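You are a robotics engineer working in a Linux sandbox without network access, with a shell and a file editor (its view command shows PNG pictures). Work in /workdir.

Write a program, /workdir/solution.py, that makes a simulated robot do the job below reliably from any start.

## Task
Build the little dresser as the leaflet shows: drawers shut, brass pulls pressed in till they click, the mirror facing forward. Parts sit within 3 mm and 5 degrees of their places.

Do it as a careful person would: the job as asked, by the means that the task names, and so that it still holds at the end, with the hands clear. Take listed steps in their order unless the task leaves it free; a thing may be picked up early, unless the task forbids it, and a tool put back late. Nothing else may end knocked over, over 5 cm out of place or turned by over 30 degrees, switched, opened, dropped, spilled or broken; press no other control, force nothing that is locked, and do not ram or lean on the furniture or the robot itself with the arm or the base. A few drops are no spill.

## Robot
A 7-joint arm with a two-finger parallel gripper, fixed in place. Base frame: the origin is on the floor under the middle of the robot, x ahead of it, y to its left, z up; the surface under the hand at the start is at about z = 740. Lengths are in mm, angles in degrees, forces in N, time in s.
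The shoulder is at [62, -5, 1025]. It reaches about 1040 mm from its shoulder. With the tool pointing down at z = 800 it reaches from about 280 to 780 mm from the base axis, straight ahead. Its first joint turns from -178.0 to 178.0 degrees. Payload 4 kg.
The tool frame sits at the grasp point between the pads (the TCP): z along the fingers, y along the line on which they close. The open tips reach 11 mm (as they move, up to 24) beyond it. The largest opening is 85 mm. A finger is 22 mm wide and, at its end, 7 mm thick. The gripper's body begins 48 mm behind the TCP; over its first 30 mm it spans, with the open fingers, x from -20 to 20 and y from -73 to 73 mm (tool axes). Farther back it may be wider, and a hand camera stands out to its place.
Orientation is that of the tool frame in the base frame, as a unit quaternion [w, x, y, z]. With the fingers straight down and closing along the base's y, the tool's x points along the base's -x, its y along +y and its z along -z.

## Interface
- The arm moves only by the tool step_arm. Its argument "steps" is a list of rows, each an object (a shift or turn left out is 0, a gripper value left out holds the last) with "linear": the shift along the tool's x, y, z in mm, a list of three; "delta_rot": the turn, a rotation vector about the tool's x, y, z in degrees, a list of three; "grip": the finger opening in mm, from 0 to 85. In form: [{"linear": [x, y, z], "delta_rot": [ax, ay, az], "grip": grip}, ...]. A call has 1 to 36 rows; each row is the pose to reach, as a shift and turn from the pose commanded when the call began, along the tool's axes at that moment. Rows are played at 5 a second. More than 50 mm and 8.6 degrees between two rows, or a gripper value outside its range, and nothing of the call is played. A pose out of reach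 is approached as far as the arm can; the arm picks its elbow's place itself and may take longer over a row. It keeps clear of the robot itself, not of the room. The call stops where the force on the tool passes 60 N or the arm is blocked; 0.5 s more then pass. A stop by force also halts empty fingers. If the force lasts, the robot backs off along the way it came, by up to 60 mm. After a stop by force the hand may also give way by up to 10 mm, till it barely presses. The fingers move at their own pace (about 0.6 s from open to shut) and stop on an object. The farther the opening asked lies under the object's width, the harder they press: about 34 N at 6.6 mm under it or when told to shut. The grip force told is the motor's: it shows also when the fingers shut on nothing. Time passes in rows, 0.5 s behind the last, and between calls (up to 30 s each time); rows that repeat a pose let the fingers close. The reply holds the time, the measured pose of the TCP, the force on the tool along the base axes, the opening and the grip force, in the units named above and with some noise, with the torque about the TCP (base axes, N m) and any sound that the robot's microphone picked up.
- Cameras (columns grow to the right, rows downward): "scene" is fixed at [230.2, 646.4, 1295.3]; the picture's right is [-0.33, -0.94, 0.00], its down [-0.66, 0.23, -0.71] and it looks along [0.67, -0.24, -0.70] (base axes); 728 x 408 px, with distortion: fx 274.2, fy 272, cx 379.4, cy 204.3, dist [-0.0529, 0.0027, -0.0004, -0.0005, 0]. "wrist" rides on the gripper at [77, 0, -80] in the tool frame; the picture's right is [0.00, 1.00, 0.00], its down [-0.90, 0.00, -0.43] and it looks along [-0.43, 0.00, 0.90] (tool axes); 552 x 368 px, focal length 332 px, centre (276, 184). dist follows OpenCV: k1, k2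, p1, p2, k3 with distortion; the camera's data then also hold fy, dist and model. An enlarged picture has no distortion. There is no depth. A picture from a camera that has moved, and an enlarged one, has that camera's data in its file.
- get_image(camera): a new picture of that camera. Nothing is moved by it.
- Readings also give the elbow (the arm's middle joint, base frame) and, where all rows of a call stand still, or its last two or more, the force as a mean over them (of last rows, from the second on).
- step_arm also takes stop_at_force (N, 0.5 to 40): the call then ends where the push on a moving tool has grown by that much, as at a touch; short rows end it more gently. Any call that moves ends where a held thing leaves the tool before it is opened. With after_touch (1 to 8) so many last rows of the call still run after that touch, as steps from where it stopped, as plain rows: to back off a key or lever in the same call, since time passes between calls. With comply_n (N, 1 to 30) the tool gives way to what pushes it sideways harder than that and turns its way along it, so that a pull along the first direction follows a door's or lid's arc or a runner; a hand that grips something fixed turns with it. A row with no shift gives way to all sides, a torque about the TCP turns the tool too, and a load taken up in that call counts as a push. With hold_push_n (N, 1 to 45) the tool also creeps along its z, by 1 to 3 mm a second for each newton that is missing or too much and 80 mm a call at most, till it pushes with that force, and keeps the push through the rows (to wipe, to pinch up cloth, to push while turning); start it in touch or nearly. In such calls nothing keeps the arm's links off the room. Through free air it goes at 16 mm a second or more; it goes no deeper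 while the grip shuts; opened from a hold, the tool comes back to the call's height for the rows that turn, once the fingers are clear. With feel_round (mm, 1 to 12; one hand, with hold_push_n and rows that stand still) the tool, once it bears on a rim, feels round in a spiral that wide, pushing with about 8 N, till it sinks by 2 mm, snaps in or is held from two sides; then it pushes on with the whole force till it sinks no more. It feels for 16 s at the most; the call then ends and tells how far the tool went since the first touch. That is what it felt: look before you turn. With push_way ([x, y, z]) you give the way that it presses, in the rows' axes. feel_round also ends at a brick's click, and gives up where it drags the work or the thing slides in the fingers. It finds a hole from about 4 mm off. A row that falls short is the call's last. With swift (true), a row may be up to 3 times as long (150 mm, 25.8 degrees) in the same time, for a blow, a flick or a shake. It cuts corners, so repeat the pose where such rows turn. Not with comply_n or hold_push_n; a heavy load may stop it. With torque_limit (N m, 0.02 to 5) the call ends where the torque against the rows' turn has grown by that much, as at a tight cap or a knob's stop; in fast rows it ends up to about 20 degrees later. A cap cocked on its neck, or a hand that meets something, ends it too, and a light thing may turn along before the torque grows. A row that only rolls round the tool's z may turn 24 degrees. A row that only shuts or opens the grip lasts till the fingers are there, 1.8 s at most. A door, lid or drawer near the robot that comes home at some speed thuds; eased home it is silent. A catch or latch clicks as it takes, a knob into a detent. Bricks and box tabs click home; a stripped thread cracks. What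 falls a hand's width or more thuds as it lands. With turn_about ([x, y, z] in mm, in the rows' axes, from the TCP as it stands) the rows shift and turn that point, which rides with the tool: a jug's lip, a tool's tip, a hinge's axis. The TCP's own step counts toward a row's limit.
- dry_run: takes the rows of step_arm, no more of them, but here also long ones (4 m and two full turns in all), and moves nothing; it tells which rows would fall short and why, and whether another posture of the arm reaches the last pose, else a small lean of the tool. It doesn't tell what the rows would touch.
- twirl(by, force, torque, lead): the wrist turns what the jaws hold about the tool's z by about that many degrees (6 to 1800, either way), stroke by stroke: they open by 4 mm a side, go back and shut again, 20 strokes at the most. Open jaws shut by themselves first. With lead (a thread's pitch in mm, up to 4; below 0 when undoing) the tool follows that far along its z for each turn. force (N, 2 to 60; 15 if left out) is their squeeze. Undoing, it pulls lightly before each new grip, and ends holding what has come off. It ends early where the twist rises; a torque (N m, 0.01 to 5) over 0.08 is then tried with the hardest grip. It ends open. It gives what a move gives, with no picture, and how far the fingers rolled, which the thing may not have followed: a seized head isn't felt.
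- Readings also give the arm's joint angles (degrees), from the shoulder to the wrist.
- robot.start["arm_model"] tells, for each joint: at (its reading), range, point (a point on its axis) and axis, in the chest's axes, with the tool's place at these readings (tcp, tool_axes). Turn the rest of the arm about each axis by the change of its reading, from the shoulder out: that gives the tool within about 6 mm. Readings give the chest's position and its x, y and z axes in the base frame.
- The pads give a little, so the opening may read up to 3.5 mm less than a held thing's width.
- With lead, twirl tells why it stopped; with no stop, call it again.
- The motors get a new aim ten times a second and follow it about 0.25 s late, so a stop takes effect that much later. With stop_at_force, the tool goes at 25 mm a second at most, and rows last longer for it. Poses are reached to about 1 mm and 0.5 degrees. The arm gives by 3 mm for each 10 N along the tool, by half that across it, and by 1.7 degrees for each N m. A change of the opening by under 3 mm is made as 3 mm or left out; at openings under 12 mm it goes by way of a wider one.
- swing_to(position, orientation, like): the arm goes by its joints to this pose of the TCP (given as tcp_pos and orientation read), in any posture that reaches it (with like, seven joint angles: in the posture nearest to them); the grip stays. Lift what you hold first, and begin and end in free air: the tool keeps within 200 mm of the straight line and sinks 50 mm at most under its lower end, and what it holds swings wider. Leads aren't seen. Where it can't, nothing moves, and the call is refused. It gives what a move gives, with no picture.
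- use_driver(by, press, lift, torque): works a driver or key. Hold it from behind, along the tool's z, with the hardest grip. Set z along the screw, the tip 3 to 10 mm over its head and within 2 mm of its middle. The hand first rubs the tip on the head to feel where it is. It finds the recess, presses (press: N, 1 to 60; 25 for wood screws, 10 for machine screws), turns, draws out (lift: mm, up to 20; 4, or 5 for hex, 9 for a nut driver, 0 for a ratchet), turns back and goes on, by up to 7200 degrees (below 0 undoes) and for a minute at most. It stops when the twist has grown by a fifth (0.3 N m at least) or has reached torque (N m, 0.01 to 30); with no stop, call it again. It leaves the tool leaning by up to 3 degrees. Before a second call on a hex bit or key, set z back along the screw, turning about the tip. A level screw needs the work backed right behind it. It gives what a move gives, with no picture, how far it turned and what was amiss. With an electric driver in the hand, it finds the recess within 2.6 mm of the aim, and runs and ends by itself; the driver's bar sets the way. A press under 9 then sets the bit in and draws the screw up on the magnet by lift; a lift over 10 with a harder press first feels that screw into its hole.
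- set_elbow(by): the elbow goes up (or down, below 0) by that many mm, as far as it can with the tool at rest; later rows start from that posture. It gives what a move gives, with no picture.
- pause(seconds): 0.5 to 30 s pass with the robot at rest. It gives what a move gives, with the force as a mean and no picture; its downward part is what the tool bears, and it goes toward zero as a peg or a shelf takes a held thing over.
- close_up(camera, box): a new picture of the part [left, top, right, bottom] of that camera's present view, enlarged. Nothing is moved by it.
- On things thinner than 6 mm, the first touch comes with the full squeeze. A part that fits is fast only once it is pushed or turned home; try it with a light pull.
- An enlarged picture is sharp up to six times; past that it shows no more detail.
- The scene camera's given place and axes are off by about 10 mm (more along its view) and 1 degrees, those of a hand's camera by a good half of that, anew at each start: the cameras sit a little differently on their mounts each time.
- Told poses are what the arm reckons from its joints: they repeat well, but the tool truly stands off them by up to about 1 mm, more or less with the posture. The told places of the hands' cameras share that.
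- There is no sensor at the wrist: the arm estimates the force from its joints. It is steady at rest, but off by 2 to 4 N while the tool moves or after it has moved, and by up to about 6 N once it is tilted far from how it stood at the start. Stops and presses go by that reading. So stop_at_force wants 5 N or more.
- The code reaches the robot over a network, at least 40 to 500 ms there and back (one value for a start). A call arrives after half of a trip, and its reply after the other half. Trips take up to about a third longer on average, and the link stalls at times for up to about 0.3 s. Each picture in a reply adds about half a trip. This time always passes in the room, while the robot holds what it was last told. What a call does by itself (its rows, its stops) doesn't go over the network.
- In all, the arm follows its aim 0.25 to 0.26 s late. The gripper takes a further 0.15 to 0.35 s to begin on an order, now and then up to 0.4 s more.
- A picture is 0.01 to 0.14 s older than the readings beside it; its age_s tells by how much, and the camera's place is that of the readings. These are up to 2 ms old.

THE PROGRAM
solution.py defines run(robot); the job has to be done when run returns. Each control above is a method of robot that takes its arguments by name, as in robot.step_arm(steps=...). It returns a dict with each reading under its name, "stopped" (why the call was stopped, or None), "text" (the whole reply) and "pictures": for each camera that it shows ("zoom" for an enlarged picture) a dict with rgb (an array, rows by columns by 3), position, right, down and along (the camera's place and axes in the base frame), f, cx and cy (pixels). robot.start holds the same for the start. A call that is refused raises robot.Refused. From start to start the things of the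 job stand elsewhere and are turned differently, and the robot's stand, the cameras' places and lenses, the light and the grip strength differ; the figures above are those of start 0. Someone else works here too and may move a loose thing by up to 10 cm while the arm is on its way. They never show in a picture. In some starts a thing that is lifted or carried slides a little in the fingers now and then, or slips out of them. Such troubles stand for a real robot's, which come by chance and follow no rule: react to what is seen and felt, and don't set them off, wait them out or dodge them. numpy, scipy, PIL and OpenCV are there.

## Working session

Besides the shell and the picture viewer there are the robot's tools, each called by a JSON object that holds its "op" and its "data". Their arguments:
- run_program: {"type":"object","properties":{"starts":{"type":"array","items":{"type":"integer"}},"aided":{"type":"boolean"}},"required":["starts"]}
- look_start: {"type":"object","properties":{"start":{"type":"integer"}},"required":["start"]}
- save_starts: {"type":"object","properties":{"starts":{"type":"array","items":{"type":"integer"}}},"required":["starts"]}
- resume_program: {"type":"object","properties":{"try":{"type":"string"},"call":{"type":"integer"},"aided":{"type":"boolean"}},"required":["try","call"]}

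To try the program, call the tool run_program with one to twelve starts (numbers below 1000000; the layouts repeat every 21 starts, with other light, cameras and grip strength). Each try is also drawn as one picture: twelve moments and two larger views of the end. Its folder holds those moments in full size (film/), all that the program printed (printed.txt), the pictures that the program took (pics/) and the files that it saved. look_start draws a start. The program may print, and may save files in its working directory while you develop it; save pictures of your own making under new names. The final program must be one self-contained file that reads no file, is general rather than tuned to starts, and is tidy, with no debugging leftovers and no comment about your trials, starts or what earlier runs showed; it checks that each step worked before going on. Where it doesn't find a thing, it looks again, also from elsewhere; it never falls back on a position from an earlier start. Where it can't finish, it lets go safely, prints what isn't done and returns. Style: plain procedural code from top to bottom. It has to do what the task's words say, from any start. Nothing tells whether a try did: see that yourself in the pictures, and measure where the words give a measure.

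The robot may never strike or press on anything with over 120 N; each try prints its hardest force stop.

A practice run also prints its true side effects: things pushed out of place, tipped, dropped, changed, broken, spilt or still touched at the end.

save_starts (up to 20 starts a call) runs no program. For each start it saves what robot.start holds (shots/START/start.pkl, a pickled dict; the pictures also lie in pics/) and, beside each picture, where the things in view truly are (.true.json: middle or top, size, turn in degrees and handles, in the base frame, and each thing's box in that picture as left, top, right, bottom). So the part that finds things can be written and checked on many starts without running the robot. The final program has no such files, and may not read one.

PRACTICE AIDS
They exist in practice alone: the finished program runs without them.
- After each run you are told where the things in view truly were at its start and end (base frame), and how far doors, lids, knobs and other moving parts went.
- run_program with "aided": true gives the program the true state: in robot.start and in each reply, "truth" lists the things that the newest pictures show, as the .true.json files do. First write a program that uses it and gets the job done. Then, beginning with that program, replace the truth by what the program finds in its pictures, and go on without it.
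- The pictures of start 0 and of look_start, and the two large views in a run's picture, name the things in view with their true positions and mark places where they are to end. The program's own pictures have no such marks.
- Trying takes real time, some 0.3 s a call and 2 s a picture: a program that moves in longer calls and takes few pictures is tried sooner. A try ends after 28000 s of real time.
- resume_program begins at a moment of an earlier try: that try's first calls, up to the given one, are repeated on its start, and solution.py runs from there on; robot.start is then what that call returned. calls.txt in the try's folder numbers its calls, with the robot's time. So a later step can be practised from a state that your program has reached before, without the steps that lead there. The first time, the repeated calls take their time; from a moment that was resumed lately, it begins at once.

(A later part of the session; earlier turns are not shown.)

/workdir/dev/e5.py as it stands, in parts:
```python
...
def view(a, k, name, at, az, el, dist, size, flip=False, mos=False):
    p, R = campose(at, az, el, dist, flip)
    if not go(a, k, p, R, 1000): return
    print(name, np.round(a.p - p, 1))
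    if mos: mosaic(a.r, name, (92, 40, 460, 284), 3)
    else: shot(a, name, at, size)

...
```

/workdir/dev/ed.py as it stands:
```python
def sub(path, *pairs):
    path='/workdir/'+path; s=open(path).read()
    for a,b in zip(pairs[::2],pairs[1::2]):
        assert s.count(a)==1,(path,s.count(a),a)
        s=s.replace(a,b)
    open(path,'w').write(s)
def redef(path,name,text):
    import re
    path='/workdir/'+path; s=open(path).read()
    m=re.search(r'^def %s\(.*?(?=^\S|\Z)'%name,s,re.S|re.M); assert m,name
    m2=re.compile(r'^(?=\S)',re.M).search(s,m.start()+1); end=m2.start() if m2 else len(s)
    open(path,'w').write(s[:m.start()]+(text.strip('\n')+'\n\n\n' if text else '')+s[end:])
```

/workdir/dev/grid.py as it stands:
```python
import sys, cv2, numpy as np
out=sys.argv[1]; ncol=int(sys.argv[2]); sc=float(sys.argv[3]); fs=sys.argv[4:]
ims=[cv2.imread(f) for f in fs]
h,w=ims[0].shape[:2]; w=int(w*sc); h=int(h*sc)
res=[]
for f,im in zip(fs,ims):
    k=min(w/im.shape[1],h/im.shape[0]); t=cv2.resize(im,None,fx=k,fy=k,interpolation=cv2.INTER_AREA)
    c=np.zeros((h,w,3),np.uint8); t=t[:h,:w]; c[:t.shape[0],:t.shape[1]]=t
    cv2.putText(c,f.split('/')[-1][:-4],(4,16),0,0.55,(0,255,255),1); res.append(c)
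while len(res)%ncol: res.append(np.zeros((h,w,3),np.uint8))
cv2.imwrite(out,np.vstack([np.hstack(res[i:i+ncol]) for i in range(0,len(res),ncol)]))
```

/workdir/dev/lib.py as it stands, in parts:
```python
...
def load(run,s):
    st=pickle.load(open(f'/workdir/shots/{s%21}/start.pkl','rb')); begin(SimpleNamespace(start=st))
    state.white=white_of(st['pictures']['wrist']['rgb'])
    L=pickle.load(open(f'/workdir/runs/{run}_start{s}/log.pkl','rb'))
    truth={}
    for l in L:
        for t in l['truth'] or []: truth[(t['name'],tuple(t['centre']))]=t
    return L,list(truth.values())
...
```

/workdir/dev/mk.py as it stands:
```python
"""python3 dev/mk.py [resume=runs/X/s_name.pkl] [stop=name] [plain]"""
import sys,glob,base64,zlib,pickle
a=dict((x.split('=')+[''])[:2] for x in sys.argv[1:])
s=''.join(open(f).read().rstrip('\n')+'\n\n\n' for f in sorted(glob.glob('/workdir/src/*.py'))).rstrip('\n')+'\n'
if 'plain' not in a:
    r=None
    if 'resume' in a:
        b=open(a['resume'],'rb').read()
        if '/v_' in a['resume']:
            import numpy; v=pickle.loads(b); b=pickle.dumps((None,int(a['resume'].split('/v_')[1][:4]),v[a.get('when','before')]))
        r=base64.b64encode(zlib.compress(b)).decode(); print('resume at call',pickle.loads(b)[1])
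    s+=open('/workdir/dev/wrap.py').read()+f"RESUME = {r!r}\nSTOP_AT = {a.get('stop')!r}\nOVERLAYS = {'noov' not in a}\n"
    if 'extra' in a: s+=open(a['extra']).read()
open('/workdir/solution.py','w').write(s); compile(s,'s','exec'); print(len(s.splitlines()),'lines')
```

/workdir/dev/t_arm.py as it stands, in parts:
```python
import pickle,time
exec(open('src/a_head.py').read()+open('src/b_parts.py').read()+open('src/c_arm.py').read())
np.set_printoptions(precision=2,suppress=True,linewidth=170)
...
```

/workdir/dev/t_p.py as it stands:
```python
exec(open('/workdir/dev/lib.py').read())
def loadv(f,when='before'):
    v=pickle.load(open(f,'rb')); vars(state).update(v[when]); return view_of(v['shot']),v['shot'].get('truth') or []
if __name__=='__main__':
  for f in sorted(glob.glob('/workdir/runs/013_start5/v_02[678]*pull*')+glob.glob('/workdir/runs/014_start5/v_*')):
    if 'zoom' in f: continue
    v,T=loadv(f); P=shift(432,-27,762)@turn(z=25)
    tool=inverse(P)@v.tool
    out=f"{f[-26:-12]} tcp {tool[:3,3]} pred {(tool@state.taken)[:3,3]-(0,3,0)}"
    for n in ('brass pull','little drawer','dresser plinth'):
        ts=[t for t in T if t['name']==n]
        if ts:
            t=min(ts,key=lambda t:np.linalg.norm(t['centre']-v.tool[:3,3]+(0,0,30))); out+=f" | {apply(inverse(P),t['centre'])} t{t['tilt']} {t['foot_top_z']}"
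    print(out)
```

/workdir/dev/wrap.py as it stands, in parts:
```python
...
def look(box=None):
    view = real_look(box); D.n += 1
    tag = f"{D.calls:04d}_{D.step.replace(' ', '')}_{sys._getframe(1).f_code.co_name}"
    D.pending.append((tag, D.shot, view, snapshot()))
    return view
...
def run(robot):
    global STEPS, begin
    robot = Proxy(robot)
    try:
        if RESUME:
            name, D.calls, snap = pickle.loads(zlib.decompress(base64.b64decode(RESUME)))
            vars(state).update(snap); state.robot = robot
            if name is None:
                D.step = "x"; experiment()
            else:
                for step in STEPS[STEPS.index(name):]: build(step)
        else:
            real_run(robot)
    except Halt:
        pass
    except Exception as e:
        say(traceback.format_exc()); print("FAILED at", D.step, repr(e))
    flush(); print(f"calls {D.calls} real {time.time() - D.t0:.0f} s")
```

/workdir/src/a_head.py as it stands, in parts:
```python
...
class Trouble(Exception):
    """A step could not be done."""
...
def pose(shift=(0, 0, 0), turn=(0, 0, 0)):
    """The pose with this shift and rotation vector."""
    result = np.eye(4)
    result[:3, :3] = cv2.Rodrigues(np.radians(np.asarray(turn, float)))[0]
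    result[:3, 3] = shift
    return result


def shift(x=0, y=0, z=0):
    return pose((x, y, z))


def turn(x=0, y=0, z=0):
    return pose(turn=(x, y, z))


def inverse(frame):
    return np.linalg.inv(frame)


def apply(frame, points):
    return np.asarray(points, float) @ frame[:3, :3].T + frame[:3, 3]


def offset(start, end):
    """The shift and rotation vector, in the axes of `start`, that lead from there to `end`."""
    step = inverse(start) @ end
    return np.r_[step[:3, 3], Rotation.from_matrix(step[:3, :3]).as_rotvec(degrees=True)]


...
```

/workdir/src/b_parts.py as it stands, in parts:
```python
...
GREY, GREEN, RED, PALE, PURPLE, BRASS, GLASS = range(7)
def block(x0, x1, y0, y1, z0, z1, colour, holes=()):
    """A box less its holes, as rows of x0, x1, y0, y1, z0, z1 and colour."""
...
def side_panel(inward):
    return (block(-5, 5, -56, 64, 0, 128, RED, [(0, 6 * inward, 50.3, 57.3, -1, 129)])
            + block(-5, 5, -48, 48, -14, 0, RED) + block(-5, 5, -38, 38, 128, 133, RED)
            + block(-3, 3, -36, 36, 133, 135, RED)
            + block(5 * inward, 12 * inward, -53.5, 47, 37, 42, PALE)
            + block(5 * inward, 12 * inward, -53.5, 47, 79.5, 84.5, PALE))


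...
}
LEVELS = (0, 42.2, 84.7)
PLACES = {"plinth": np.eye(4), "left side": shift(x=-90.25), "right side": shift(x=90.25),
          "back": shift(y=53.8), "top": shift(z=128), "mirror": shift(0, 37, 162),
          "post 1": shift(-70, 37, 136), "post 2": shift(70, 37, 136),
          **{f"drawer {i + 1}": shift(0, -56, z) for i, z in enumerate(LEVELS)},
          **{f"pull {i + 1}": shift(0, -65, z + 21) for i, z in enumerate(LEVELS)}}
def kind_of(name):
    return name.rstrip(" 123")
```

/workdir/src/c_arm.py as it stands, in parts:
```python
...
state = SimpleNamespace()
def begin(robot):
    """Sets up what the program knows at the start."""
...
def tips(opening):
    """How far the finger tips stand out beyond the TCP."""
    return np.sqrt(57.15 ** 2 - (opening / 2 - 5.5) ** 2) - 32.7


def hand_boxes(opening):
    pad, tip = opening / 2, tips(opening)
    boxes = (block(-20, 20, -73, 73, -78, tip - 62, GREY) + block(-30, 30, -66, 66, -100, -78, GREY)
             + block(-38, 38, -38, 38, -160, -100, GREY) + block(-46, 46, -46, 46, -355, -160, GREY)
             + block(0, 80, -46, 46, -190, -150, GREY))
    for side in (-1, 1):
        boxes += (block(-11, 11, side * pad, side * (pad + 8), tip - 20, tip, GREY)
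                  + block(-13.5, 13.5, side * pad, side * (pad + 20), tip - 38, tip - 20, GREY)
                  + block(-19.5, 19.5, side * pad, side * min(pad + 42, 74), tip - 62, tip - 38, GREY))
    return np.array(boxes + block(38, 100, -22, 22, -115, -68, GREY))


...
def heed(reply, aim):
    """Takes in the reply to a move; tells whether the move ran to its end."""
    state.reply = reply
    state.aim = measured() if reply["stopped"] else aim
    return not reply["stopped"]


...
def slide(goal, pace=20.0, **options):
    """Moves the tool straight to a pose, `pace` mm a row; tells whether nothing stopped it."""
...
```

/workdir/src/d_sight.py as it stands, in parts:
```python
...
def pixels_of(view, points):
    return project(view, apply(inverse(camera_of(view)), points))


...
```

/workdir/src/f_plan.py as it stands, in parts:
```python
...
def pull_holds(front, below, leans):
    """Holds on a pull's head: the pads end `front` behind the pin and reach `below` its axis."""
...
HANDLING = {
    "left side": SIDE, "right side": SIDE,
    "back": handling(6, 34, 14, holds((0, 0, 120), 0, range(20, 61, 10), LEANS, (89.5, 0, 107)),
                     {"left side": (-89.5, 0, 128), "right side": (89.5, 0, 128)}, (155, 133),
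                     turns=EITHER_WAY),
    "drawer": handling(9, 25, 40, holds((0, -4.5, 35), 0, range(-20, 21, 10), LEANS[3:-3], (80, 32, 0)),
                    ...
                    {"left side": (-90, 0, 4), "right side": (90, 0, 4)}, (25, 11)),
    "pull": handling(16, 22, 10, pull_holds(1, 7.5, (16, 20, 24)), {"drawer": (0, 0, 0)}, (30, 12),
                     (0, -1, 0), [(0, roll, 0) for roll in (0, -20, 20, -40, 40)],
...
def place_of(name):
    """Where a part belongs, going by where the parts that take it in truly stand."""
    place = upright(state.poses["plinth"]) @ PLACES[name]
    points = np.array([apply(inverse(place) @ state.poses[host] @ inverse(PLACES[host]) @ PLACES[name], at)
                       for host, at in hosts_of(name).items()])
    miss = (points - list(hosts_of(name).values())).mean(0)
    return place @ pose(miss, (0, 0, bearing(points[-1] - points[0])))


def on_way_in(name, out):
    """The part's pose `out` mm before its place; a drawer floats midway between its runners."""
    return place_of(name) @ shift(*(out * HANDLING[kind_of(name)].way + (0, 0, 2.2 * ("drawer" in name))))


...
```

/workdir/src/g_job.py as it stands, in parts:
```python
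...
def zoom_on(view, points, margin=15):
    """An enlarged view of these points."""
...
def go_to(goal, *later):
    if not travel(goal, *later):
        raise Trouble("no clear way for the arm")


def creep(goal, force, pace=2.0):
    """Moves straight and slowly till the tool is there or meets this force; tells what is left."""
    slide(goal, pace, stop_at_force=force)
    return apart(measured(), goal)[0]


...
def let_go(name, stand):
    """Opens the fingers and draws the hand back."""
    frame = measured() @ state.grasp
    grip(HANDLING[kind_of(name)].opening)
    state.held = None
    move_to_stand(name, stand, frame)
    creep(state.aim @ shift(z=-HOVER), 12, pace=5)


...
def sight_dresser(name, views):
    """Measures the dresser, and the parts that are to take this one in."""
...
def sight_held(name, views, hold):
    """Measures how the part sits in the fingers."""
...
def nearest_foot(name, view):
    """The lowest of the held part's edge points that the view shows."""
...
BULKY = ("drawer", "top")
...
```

View /workdir/dev/g1.png

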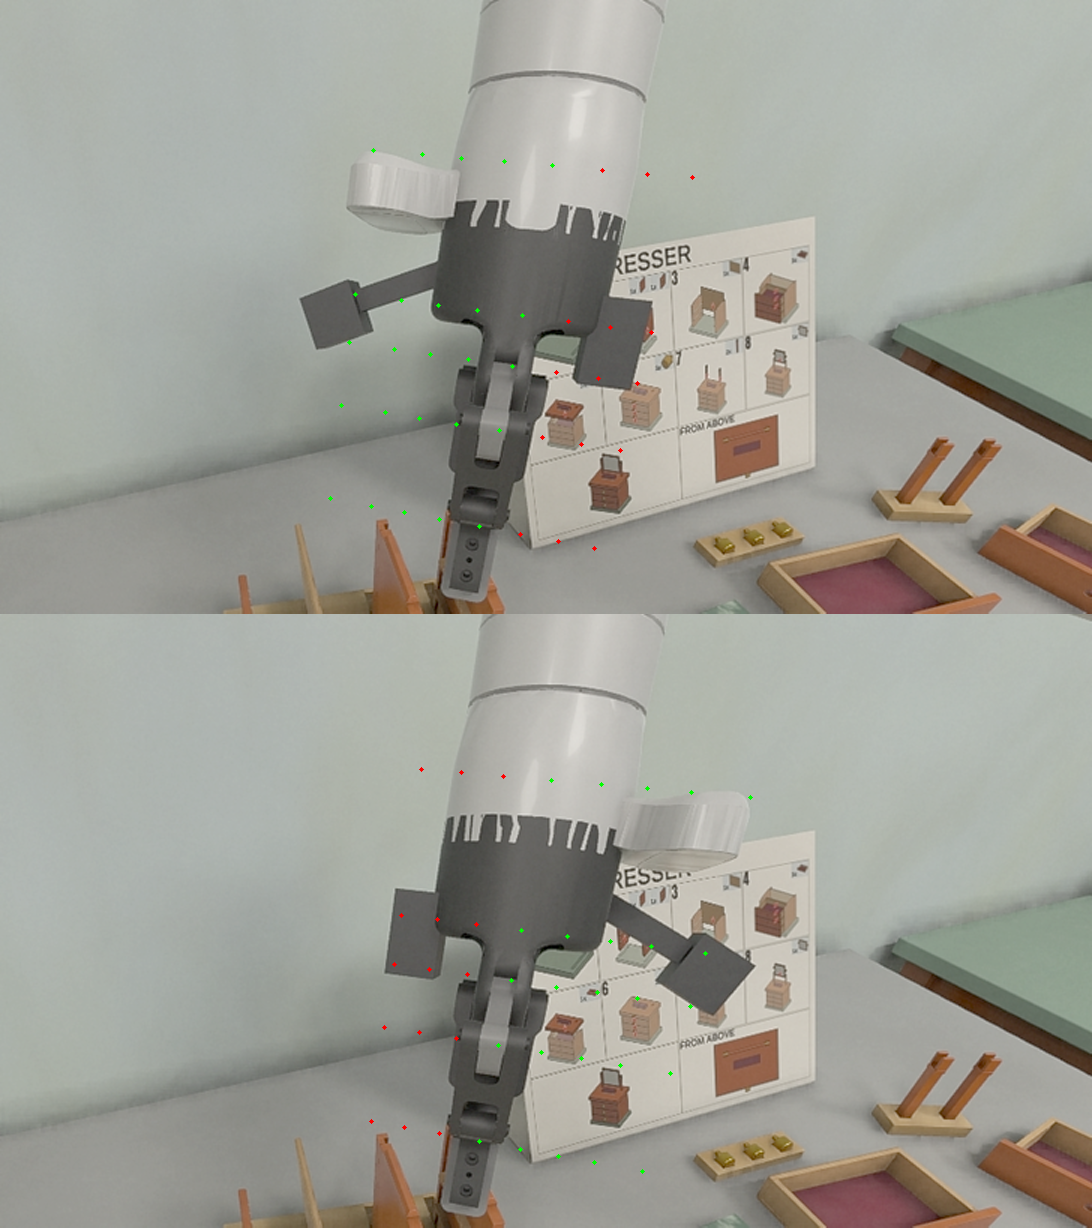

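```bash
cd /workdir && ls runs/014_start5/pics runs/013_start5/pics | grep png | tail -42 | tr '\n' ' '; python3 - <<'E'
import pickle,cv2,numpy as np,glob
fs=['runs/014_start5/v_0280_x_experiment.pkl','runs/014_start5/v_0281_x_experiment.pkl','runs/014_start5/v_0282_x_experiment.pkl']+sorted(glob.glob('runs/013_start5/v_*pull1*'))[:3]
ims=[]
for f in fs:
    s=pickle.load(open(f,'rb'))['shot']; print(f,s['rgb'].shape,s['f'])
    ims.append(cv2.resize((255*(s['rgb'][:,:,::-1]/255.)**.7).astype(np.uint8),(552,368)))
cv2.imwrite('dev/g1.png',np.vstack([np.hstack(ims[:3]),np.hstack(ims[3:])]))
E
```

```text
196_wrist.png 197_zoom.png 203_wrist.png 206_wrist.png 210_wrist.png 215_wrist.png 224_wrist.png 225_zoom.png 231_wrist.png 234_wrist.png 237_wrist.png 243_wrist.png 251_wrist.png 252_zoom.png 258_wrist.png 261_wrist.png 265_wrist.png 270_wrist.png 281_wrist.png 282_zoom.png 284_wrist.png 285_zoom.png 288_wrist.png 291_wrist.png 297_wrist.png 298_zoom.png 307_wrist.png 312_wrist.png 314_wrist.png 321_wrist.png 322_zoom.png 324_wrist.png 325_zoom.png 328_wrist.png 322_wrist.png 323_wrist.png 324_zoom.png 325_zoom.png 327_wrist.png 329_wrist.png 345_wrist.png 346_zoom.png runs/014_start5/v_0280_x_experiment.pkl (368, 552, 3) 331.8
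runs/014_start5/v_0281_x_experiment.pkl (368, 552, 3) 1969.7
runs/014_start5/v_0282_x_experiment.pkl (368, 552, 3) 1526.5
runs/013_start5/v_0257_pull1_sight_stock.pkl (368, 552, 3) 331.8
runs/013_start5/v_0258_pull1_zoom_on.pkl (368, 552, 3) 1327.4
runs/013_start5/v_0266_pull1_change_hold.pkl (368, 552, 3) 331.8
```

View /workdir/dev/g1.png

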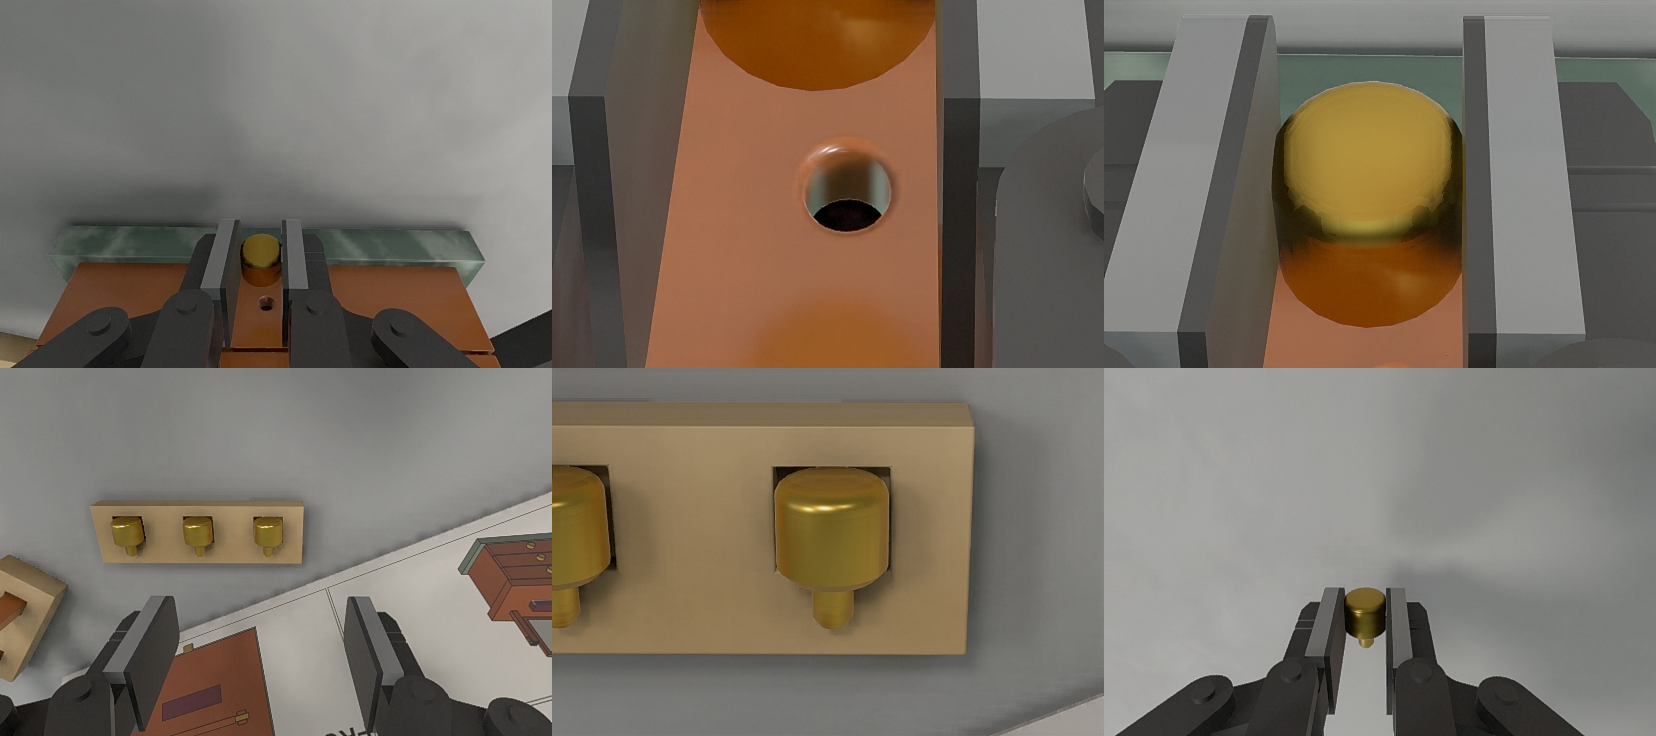

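```bash
cd /workdir && sed -n 72,90p src/d_sight.py; cat > dev/t1.py <<'E'
exec(open('/workdir/dev/t_p.py').read().split("if __name__")[0])
def pads(view,w,show=None):
    y,z=np.meshgrid(np.arange(-w/2-12,w/2+12.01,.1),tips(w)+np.arange(-42,6,.1))
    P=np.stack([0*y+11,y,z],2)
    px=pixels_of(view,apply(view.tool,P)).astype(np.float32)
    im=cv2.remap(view.rgb,px,None,cv2.INTER_CUBIC)
    return im
ims=[]
for f in ['runs/014_start5/v_0282_x_experiment.pkl','runs/013_start5/v_0266_pull1_change_hold.pkl']+glob.glob('runs/013_start0/v_*pull1_change_hold.pkl')[:1]+sorted(glob.glob('runs/013_start0/v_*back_put_in.pkl'))[:1]+sorted(glob.glob('runs/013_start5/v_*back_put_in.pkl'))[:1]:
    v,T=loadv(f); w=state.reply['gripper_width']
    im=pads(v,w)[:,:,::-1].copy(); h,W=im.shape[:2]
    for yy in (-w/2,w/2,0): cv2.line(im,(int(round((yy+w/2+12)*10)),0),(int(round((yy+w/2+12)*10)),h),(0,0,255),1)
    for zz in (0,-37.5): cv2.line(im,(0,int((42+zz)*10)),(W,int((42+zz)*10)),(0,0,255),1)
    ims.append(im); print(f,w,offset(np.eye(4),state.camera_error))
cv2.imwrite('dev/g1.png',np.hstack(ims))
E
python3 dev/t1.py
```

```text
    """A picture with its camera, its colours and its gradients; the fingers are blanked out."""
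    told = pose(shot["position"])
    told[:3, :3] = Rotation.from_matrix(np.c_[shot["right"], shot["down"], shot["along"]]).as_matrix()
    view = SimpleNamespace(told=told, tool=told @ inverse(MOUNT), focus=shot["f"], rgb=shot["rgb"],
                           centre=np.array([shot["cx"], shot["cy"]]) - 0.5)
    covered = np.zeros(view.rgb.shape[:2], np.uint8)
    for box in hand_boxes(state.reply["gripper_width"]):
        if box[4] > -60:
            corners = apply(inverse(MOUNT @ state.camera_error), list(product(*box[:6].reshape(3, 2))))
            cv2.fillConvexPoly(covered, cv2.convexHull(project(view, corners).astype(np.int32)), 1)
    view.free = cv2.dilate(covered, np.ones((7, 7), np.uint8)) == 0
    view.free[[0, 1, -2, -1]] = view.free[:, [0, 1, -2, -1]] = False
    cells = np.clip((hues(view.rgb) - state.white + 1.01) / 0.02, 0, 149).astype(int)
    view.colours = COLOUR_TABLE[cells[..., 0], cells[..., 1]]
    view.colours[~view.free] = 0.4
    smooth = cv2.GaussianBlur(view.rgb.astype(np.float32), (0, 0), 0.6)
    level = cv2.GaussianBlur(smooth.mean(2), (0, 0), 6)[..., None] + 25
    view.slopes = [cv2.Scharr(smooth, -1, *order) / 32 / level * view.free[..., None]
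                   for order in ((1, 0), (0, 1))]
runs/014_start5/v_0282_x_experiment.pkl 15.9 [ 4.93  3.25  2.15 -0.06 -0.2  -0.32]
runs/013_start5/v_0266_pull1_change_hold.pkl 15.9 [ 4.93  3.25  2.15 -0.06 -0.2  -0.32]
runs/013_start0/v_0138_back_put_in.pkl 6.1 [ 5.39 -6.25  1.87 -0.19  0.24  0.21]
runs/013_start5/v_0135_back_put_in.pkl 6.1 [ 4.93  3.25  2.15 -0.06 -0.2  -0.32]
```

View /workdir/dev/g1.png

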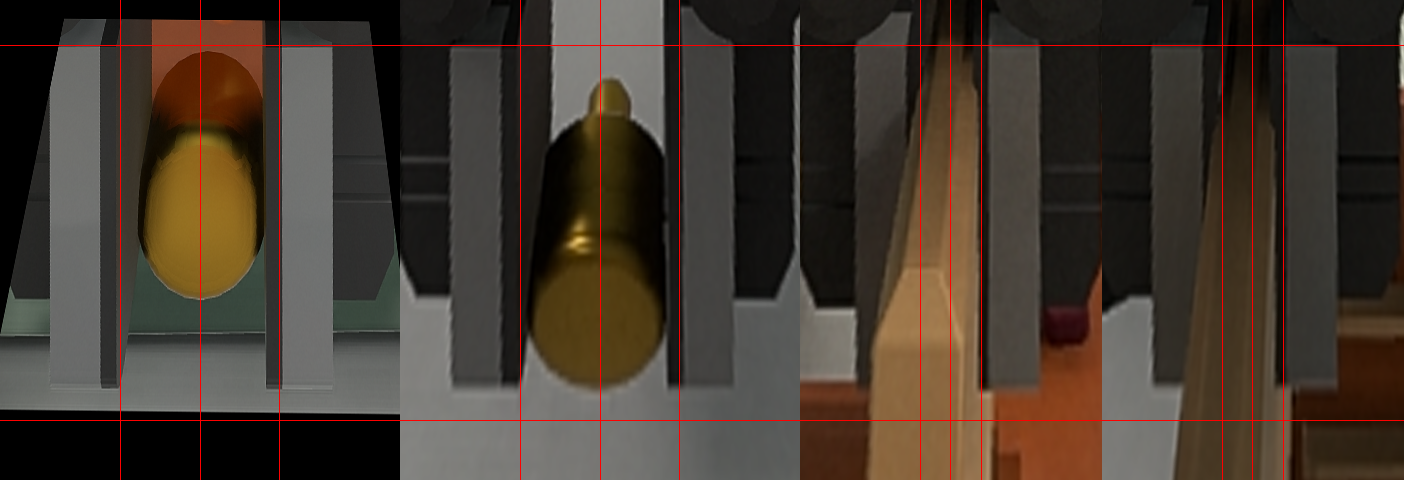

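```bash
cd /workdir && cat > dev/e7.py <<'E'
exec(open('/workdir/dev/ed.py').read())
sub('src/c_arm.py','''             + block(0, 80, -46, 46, -190, -150, GREY))''','''             + block(0, 88, -46, 46, -170, -128, GREY) + block(-56, -30, -22, 22, -122, -80, GREY))''',
'''    state.reply = reply
''','''    state.reply = reply
    state.sounds += str(reply.get("heard", ""))
''','''    state.held = None
''','''    state.sounds = ""
    state.held = None
''')
sub('src/b_parts.py','LEVELS = (0, 42.2, 84.7)','LEVELS = (0, 42, 84)','z + 21','z + 20','-53.5, 47, 79.5, 84.5','-53.5, 47, 79, 84')
sub('src/f_plan.py','pull_holds(1, 7.5, (16, 20, 24))','pull_holds(1, 7.5, (20, 24, 28, 32))',
'''    return place @ pose(miss,''','''    miss[2] = state.table + 22 + PLACES[name][2, 3] - place[2, 3] if "pull" in name else miss[2]
    return place @ pose(miss,''')
redef('src/g_job.py','put_in','''
def press_home(tool):
    """Pushes the held pull into its hole; tells whether it clicked."""
    state.sounds = ""
    for out in np.arange(9, -12, -1.5):
        slide(tool(out), 2)
        if "snap" in state.sounds or np.linalg.norm(state.reply["wrist_force"]) > 18:
            break
    return "snap" in state.sounds


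def put_in(name, chosen):
    """Brings the held part to its place, pushes it home and lets go."""
    how = HANDLING[kind_of(name)]

    def tool(out):
        return on_way_in(name, out) @ chosen.spin @ inverse(state.grasp)

    go_to(*(tool(out) for out in (how.looks[0], how.looks[0] / 2, 0)))
    for out in how.looks:
        if out != how.looks[0] and creep(tool(out), 6, pace=3) > 2:
            raise Trouble(f"the {name} met something on its way in")
        views = [look()]
        if kind_of(name) != "pull":
            views.append(zoom_on(views[0], apply(state.poses[name], nearest_foot(name, views[0])), 60))
            sight_held(name, views, chosen.hold)
        if kind_of(name) not in BULKY and not sight_dresser(name, views):
            raise Trouble("the dresser is not where it was")
    slide(tool(how.looks[-1] - 2))
    if kind_of(name) == "pull":
        left = 0 if press_home(tool) else 9
    else:
        left = creep(tool(-2), 8, pace=1.5)
    look()
    if left > 5:
        raise Trouble(f"the {name} stopped {left - 2:.0f} mm short of its place")
    let_go(name, "plinth")
''')
sub('dev/wrap.py','vars(state).update(snap); state.robot = robot','begin(robot.real0) if 0 else None; state.sounds = ""; vars(state).update(snap); state.robot = robot')
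E
python3 dev/e7.py; python3 - <<'E'
import json,glob
for s in range(20):
    T={}
    for f in glob.glob(f'/workdir/shots/{s}/pics/*.true.json'):
        d=json.load(open(f))
        for t in (d if isinstance(d,list) else d.get('things',d.get('truth'))): T[t['name']]=t
    if 'framed mirror' in T and 'panel rack' in T: print(s,(T['framed mirror']['yaw']-T['panel rack']['yaw'])%360,end='; ')
E
python3 dev/t_plan.py 0 5 2>&1 | tail -40; python3 dev/mk.py resume=runs/013_start5/s_pull1.pkl
```

```text
2 90.0; 5 90.0; 7 90.0; 9 90.0; 10 90.0; 13 90.0; 15 90.0; 17 90.0; 0 r455 f -23 re   -1(-5) le   -1(-5) bk   -6(-15) d1   -9(15) d2   -1(0) d3   -7(-25) tp    0(0) p1  -33(-24*) p2  -30(-20*) p3  -31(-20*) p1    0(0) p2    0(0) mr   -8(-35)
0 r455 f 157 re   -1(-5) le   -1(-5) bk   -6(-15) d1   -9(15) d2   -1(0) d3  -10(15) tp    0(0) p1  -33(-24*) p2  -31(-20*) p3  -31(-20*) p1    0(0) p2    0(0) mr  -15(0*)
5 r373 f -61 re   -1(-5) le   -1(-5) bk   -2(0) d1   -9(15) d2   -1(0) d3   -1(0) tp    0(0) p1  -33(-24*) p2  -30(-20*) p3  -30(-20*) p1   -2(15) p2   -2(15) mr   -1(0)
5 r373 f 119 re   -1(-5) le   -1(-5) bk   -2(0) d1  -13(15) d2   -1(0) d3   -1(0) tp    0(0) p1  -33(-24*) p2  -30(-20*) p3  -30(-20*) p1   -2(15) p2   -2(15) mr   -1(0)
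9.85796070098877
resume at call 251
1445 lines
```

{"op": "resume_program", "data": {"try": "013_start5", "call": 251, "aided": true}}

```text
start 5: the program ran to its end; ended at 685 s after 47 calls; force stops 0; side effects: dc knob0 is still touched; picture: runs/017_start5/film.png
truly, at the start (base frame, mm): dresser plinth middle [432.0, -27.0, 751.0], turned 25.0 degrees; left dresser side middle [567.0, 210.0, 821.0], turned -95.0 degrees; right dresser side middle [563.0, 153.0, 821.0], turned -95.0 degrees; back panel middle [571.0, 281.0, 810.0], turned -5.0 degrees; little drawer middle [318.0, -283.0, 760.0], turned -89.0 degrees; little drawer middle [479.0, -275.0, 760.0], turned -97.0 degrees; little drawer middle [465.0, -477.0, 760.0], turned 172.0 degrees; dresser top middle [345.0, 332.0, 758.0], turned 79.0 degrees; mirror post middle [670.0, -283.0, 793.0], turned -60.0 degrees; mirror post middle [695.0, -326.0, 793.0], turned -60.0 degrees; framed mirror middle [576.0, 341.0, 796.0], turned -5.0 degrees; brass pull middle [695.0, -117.0, 755.0], turned -114.0 degrees; brass pull middle [662.0, -190.0, 755.0], turned -114.0 degrees; panel rack middle [568.0, 245.0, 750.0], turned -95.0 degrees; knob holder middle [679.0, -154.0, 746.0], turned -114.0 degrees; dresser leaflet middle [835.0, -98.0, 873.0], turned -90.0 degrees
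truly, at the end (base frame, mm): dresser plinth middle [428.0, -19.0, 751.0], turned 25.0 degrees; left dresser side middle [348.0, -51.0, 823.0], turned 25.0 degrees; right dresser side middle [505.0, 21.0, 823.0], turned 25.0 degrees; back panel middle [406.0, 30.0, 825.0], turned 25.0 degrees; little drawer middle [433.0, -30.0, 866.0], turned 25.0 degrees; little drawer middle [431.0, -27.0, 783.0], turned 25.0 degrees; little drawer middle [434.0, -29.0, 824.0], turned 25.0 degrees; dresser top middle [428.0, -18.0, 908.0], turned 25.0 degrees; mirror post middle [670.0, -283.0, 793.0], turned -60.0 degrees; mirror post middle [695.0, -326.0, 793.0], turned -60.0 degrees; framed mirror middle [576.0, 341.0, 796.0], turned -5.0 degrees; brass pull middle [458.0, -89.0, 783.0], turned 24.0 degrees; brass pull middle [679.0, -154.0, 755.0], turned -114.0 degrees; knob holder middle [679.0, -154.0, 746.0], turned -114.0 degrees; post holder middle [683.0, -304.0, 748.0], turned -60.0 degrees; dresser leaflet middle [835.0, -98.0, 873.0], turned -90.0 degrees
FAILED at pull 1 Trouble('the pull 1 stopped 7 mm short of its place')
calls 298 real 712 s
```

```bash
cd /workdir && cat runs/017_start5/trace.txt | cut -c1-170
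```

```text
== pull 1 from call 251, real 604 s
 #252 take g60 at [432.4, -26.9, 1010.8] F [ 1  2 -2] w 60.3  
 v257 pull holder refine 0.83/244 0.3 -0.1 0.3 -0.0 -0.0 0.1 e -0.1 0.3 0.3 -0.0
 v258 pull 1 _stock 0.63/90 -0.5 -0.5 -0.0 0.0 -0.0 0.1 e -0.3 0.3 0.3 0.1
 #259 take g22 at [693.3, -116.1, 852.2] F [1 2 0] w 21.5  
 #260 take [ 1.1  0.  74.6] at [692.0, -115.6, 777.3] F [0 2 0] w 21.5  
 #261 squeeze g0 at [692.1, -115.5, 777.8] F [1 3 0] w 15.9  
 #262 take [  0.   0. -30.] at [691.6, -115.5, 807.3] F [-1  2 -1] w 15.9  
 #267 change_hold [ 0.4 -0.  16.9] at [465.7, -467.7, 783.8] F [ 0  2 -1] w 15.9  
!#268 change_hold [ 0. -0. 15.] at [465.8, -467.5, 770.8] F [0 2 4] w 15.9  
!#269 change_hold [-0.   0.  -0.7] at [465.8, -467.5, 770.8] F [0 2 4] w 15.9  
 #270 change_hold g20 at [465.5, -467.4, 769.2] F [1 1 1] w 20.0  
 #272 change_hold [14.7  0.2  1.9] at [465.8, -452.9, 767.7] F [-1  3  0] w 20.0  
 #274 squeeze g0 at [465.8, -452.9, 767.8] F [0 3 0] w 15.9  
 #275 change_hold [-12.1  -0.2 -27.4] at [465.7, -452.7, 797.3] F [0 2 0] w 15.9  
 v280 plinth resser 0.86/153 -0.5 -1.2 0.6 0.1 0.3 -1.1 e 1.2 -1.1 1.2 -0.4
 v280 drawer 1 resser 0.94/39 -0.4 0.1 -0.1 0.0 0.0 0.0 e 0.7 0.1 1.2 -0.5
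 #281 put_in [-16.2   2.2   6. ] at [461.8, -122.0, 796.5] F [ 1  0 -1] w 15.9  
 v282 plinth resser 0.82/223 0.4 0.7 0.1 0.1 0.1 -1.0 e 1.6 -0.3 1.3 -1.4
 v282 drawer 1 resser 0.80/74 -0.0 -0.1 -0.2 0.0 -0.1 0.3 e 0.7 0.7 1.2 -1.2
 #283 put_in [-3.   0.4 -0.1] at [460.4, -120.2, 797.4] F [ 1  0 -1] w 15.9  
 #284 press_home [-0.9  0.   0.4] at [459.6, -119.5, 797.2] F [1 0 0] w 15.9  
 #285 press_home [-1.4 -0.   0.6] at [459.6, -119.1, 797.0] F [ 1 -2 -1] w 15.9  
!#286 press_home [-1.4  0.   0.6] at [459.3, -119.1, 797.4] F [ 2 -4 -1] w 15.9  
!#287 press_home [-1.4  0.   0.6] at [459.2, -118.9, 797.5] F [ 2 -5 -1] w 15.9  
!#288 press_home [-1.4 -0.   0.6] at [459.2, -118.9, 797.6] F [ 4 -6 -2] w 15.9  
!#289 press_home [-1.4  0.   0.6] at [459.0, -118.8, 797.7] F [ 5 -9 -2] w 15.9  
!#290 press_home [-1.4  0.   0.6] at [458.8, -118.8, 797.8] F [  6 -10  -2] w 15.9  
!#291 press_home [-1.4  0.   0.6] at [458.6, -118.7, 797.8] F [  6 -12  -2] w 15.9  
!#292 press_home [-1.4  0.   0.6] at [458.4, -118.7, 798.0] F [  7 -14  -2] w 15.9  
!#293 press_home [-1.4  0.   0.6] at [457.7, -117.9, 798.0] F [  8 -14  -2] w 15.9  
!#294 press_home [-1.4  0.   0.6] at [456.9, -116.3, 798.1] F [  7 -14  -2] w 15.9  
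!#295 press_home [-1.4  0.   0.6] at [456.6, -116.0, 798.0] F [  8 -14  -3] w 15.9  
!#296 press_home [-1.4  0.   0.6] at [456.6, -114.9, 798.2] F [  7 -16   0] w 15.9  
!#297 press_home [-1.4  0.   0.6] at [454.8, -111.0, 798.1] F [  6 -14  -3] w 15.9  
Traceback (most recent call last):
  File "solution.py", line 1435, in run
    for step in STEPS[STEPS.index(name):]: build(step)
                                           ~~~~~^^^^^^
  File "solution.py", line 1418, in build
    real_build(name)
    ~~~~~~~~~~^^^^^^
  File "solution.py", line 1330, in build
    put_in(name, chosen)
    ~~~~~~^^^^^^^^^^^^^^
  File "solution.py", line 1280, in put_in
    raise Trouble(f"the {name} stopped {left - 2:.0f} mm short of its place")
<run_path>.Trouble: the pull 1 stopped 7 mm short of its place
```

```bash
cd /workdir && ls runs/017_start5/o_*; python3 dev/grid.py dev/g1.png 2 0.75 runs/017_start5/o_0280* runs/017_start5/o_0282*
```

```text
runs/017_start5/o_0257_pull1_sight_stock.jpg
runs/017_start5/o_0258_pull1_zoom_on.jpg
runs/017_start5/o_0266_pull1_change_hold.jpg
runs/017_start5/o_0271_pull1_change_hold.jpg
runs/017_start5/o_0273_pull1_change_hold.jpg
runs/017_start5/o_0280_pull1_put_in.jpg
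runs/017_start5/o_0282_pull1_put_in.jpg
runs/017_start5/o_0298_pull1_put_in.jpg
```

View /workdir/dev/g1.png

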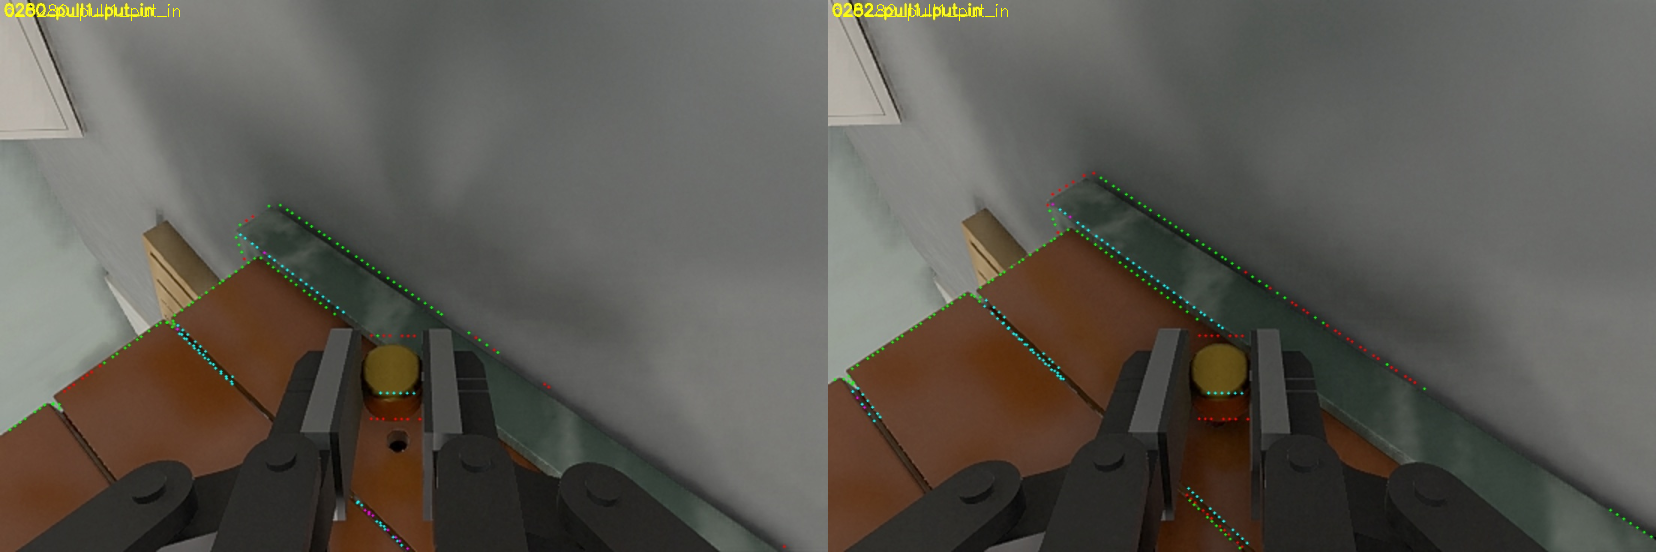

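```bash
cd /workdir && python3 - <<'E'
import pickle,cv2,numpy as np,glob
a=pickle.load(open('runs/017_start5/v_0282_pull1_put_in.pkl','rb'))['shot']
b=pickle.load(open('runs/015_start5/v_0284_x_experiment.pkl','rb'))['shot']
g=lambda im,s:cv2.resize((255*np.clip(im[:,:,::-1]/170.,0,1)**.7).astype(np.uint8),None,fx=s,fy=s,interpolation=cv2.INTER_CUBIC)
cv2.imwrite('dev/g1.png',np.hstack([g(a['rgb'][95:195,130:260],6),g(b['rgb'][160:260,30:160],6)]))
print([t for t in a['truth'] if 'plinth' in t['name'] or 'pull' in t['name']])
E
```

```text
[{'name': 'dresser plinth', 'centre': [432.0, -27.0, 751.0], 'size': [216.0, 140.0, 22.0], 'yaw': 25.0, 'tilt': 0, 'foot_top_z': [740.0, 762.0]}, {'name': 'brass pull', 'centre': [464.0, -99.0, 781.0], 'size': [16.0, 16.0, 22.0], 'yaw': 25.0, 'tilt': 90, 'foot_top_z': [770.0, 793.0]}, {'name': 'brass pull', 'centre': [679.0, -154.0, 755.0], 'size': [16.0, 16.0, 22.0], 'yaw': -114.0, 'tilt': 90, 'foot_top_z': [747.0, 763.0]}]
```

View /workdir/dev/g1.png

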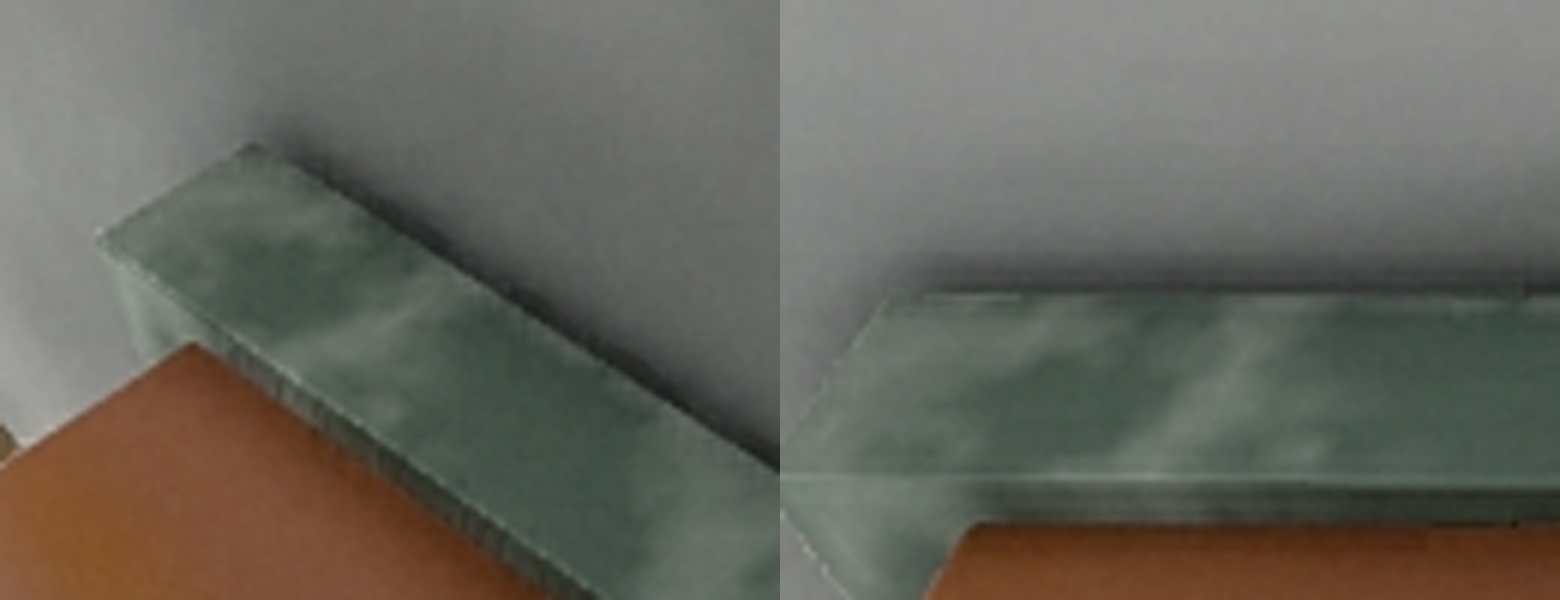

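```bash
cd /workdir && cat > dev/t1.py <<'E'
exec(open('/workdir/dev/t_p.py').read().split("if __name__")[0])
ims=[]
for f in ['runs/015_start5/v_0280_x_experiment.pkl','runs/015_start5/v_0284_x_experiment.pkl','runs/017_start5/v_0280_pull1_put_in.pkl']:
    v,T=loadv(f); P=shift(432,-27,762)@turn(z=25.2); P[:2]=state.poses['plinth'][:2] if 0 else P[:2]
    x,z=np.meshgrid(np.arange(-115,115,1/7),np.arange(6,-28,-1/7))
    px=pixels_of(v,apply(P,np.stack([x,0*x-70,z],2))).astype(np.float32)
    im=(255*np.clip(cv2.remap(v.rgb,px,None,cv2.INTER_CUBIC)[:,:,::-1]/170.,0,1)**.7).astype(np.uint8).copy()
    for zz in (0,-20,-22):
        for xx in range(0,1610,60): cv2.line(im,(xx,int((6-zz)*7)),(xx+15,int((6-zz)*7)),(0,0,255),1)
    for xx in (-108,108): cv2.line(im,(int((xx+115)*7),0),(int((xx+115)*7),300),(0,0,255),1)
    ims.append(im)
cv2.imwrite('dev/g1.png',np.vstack(ims))
E
python3 dev/t1.py
```

```text
(no output)
```

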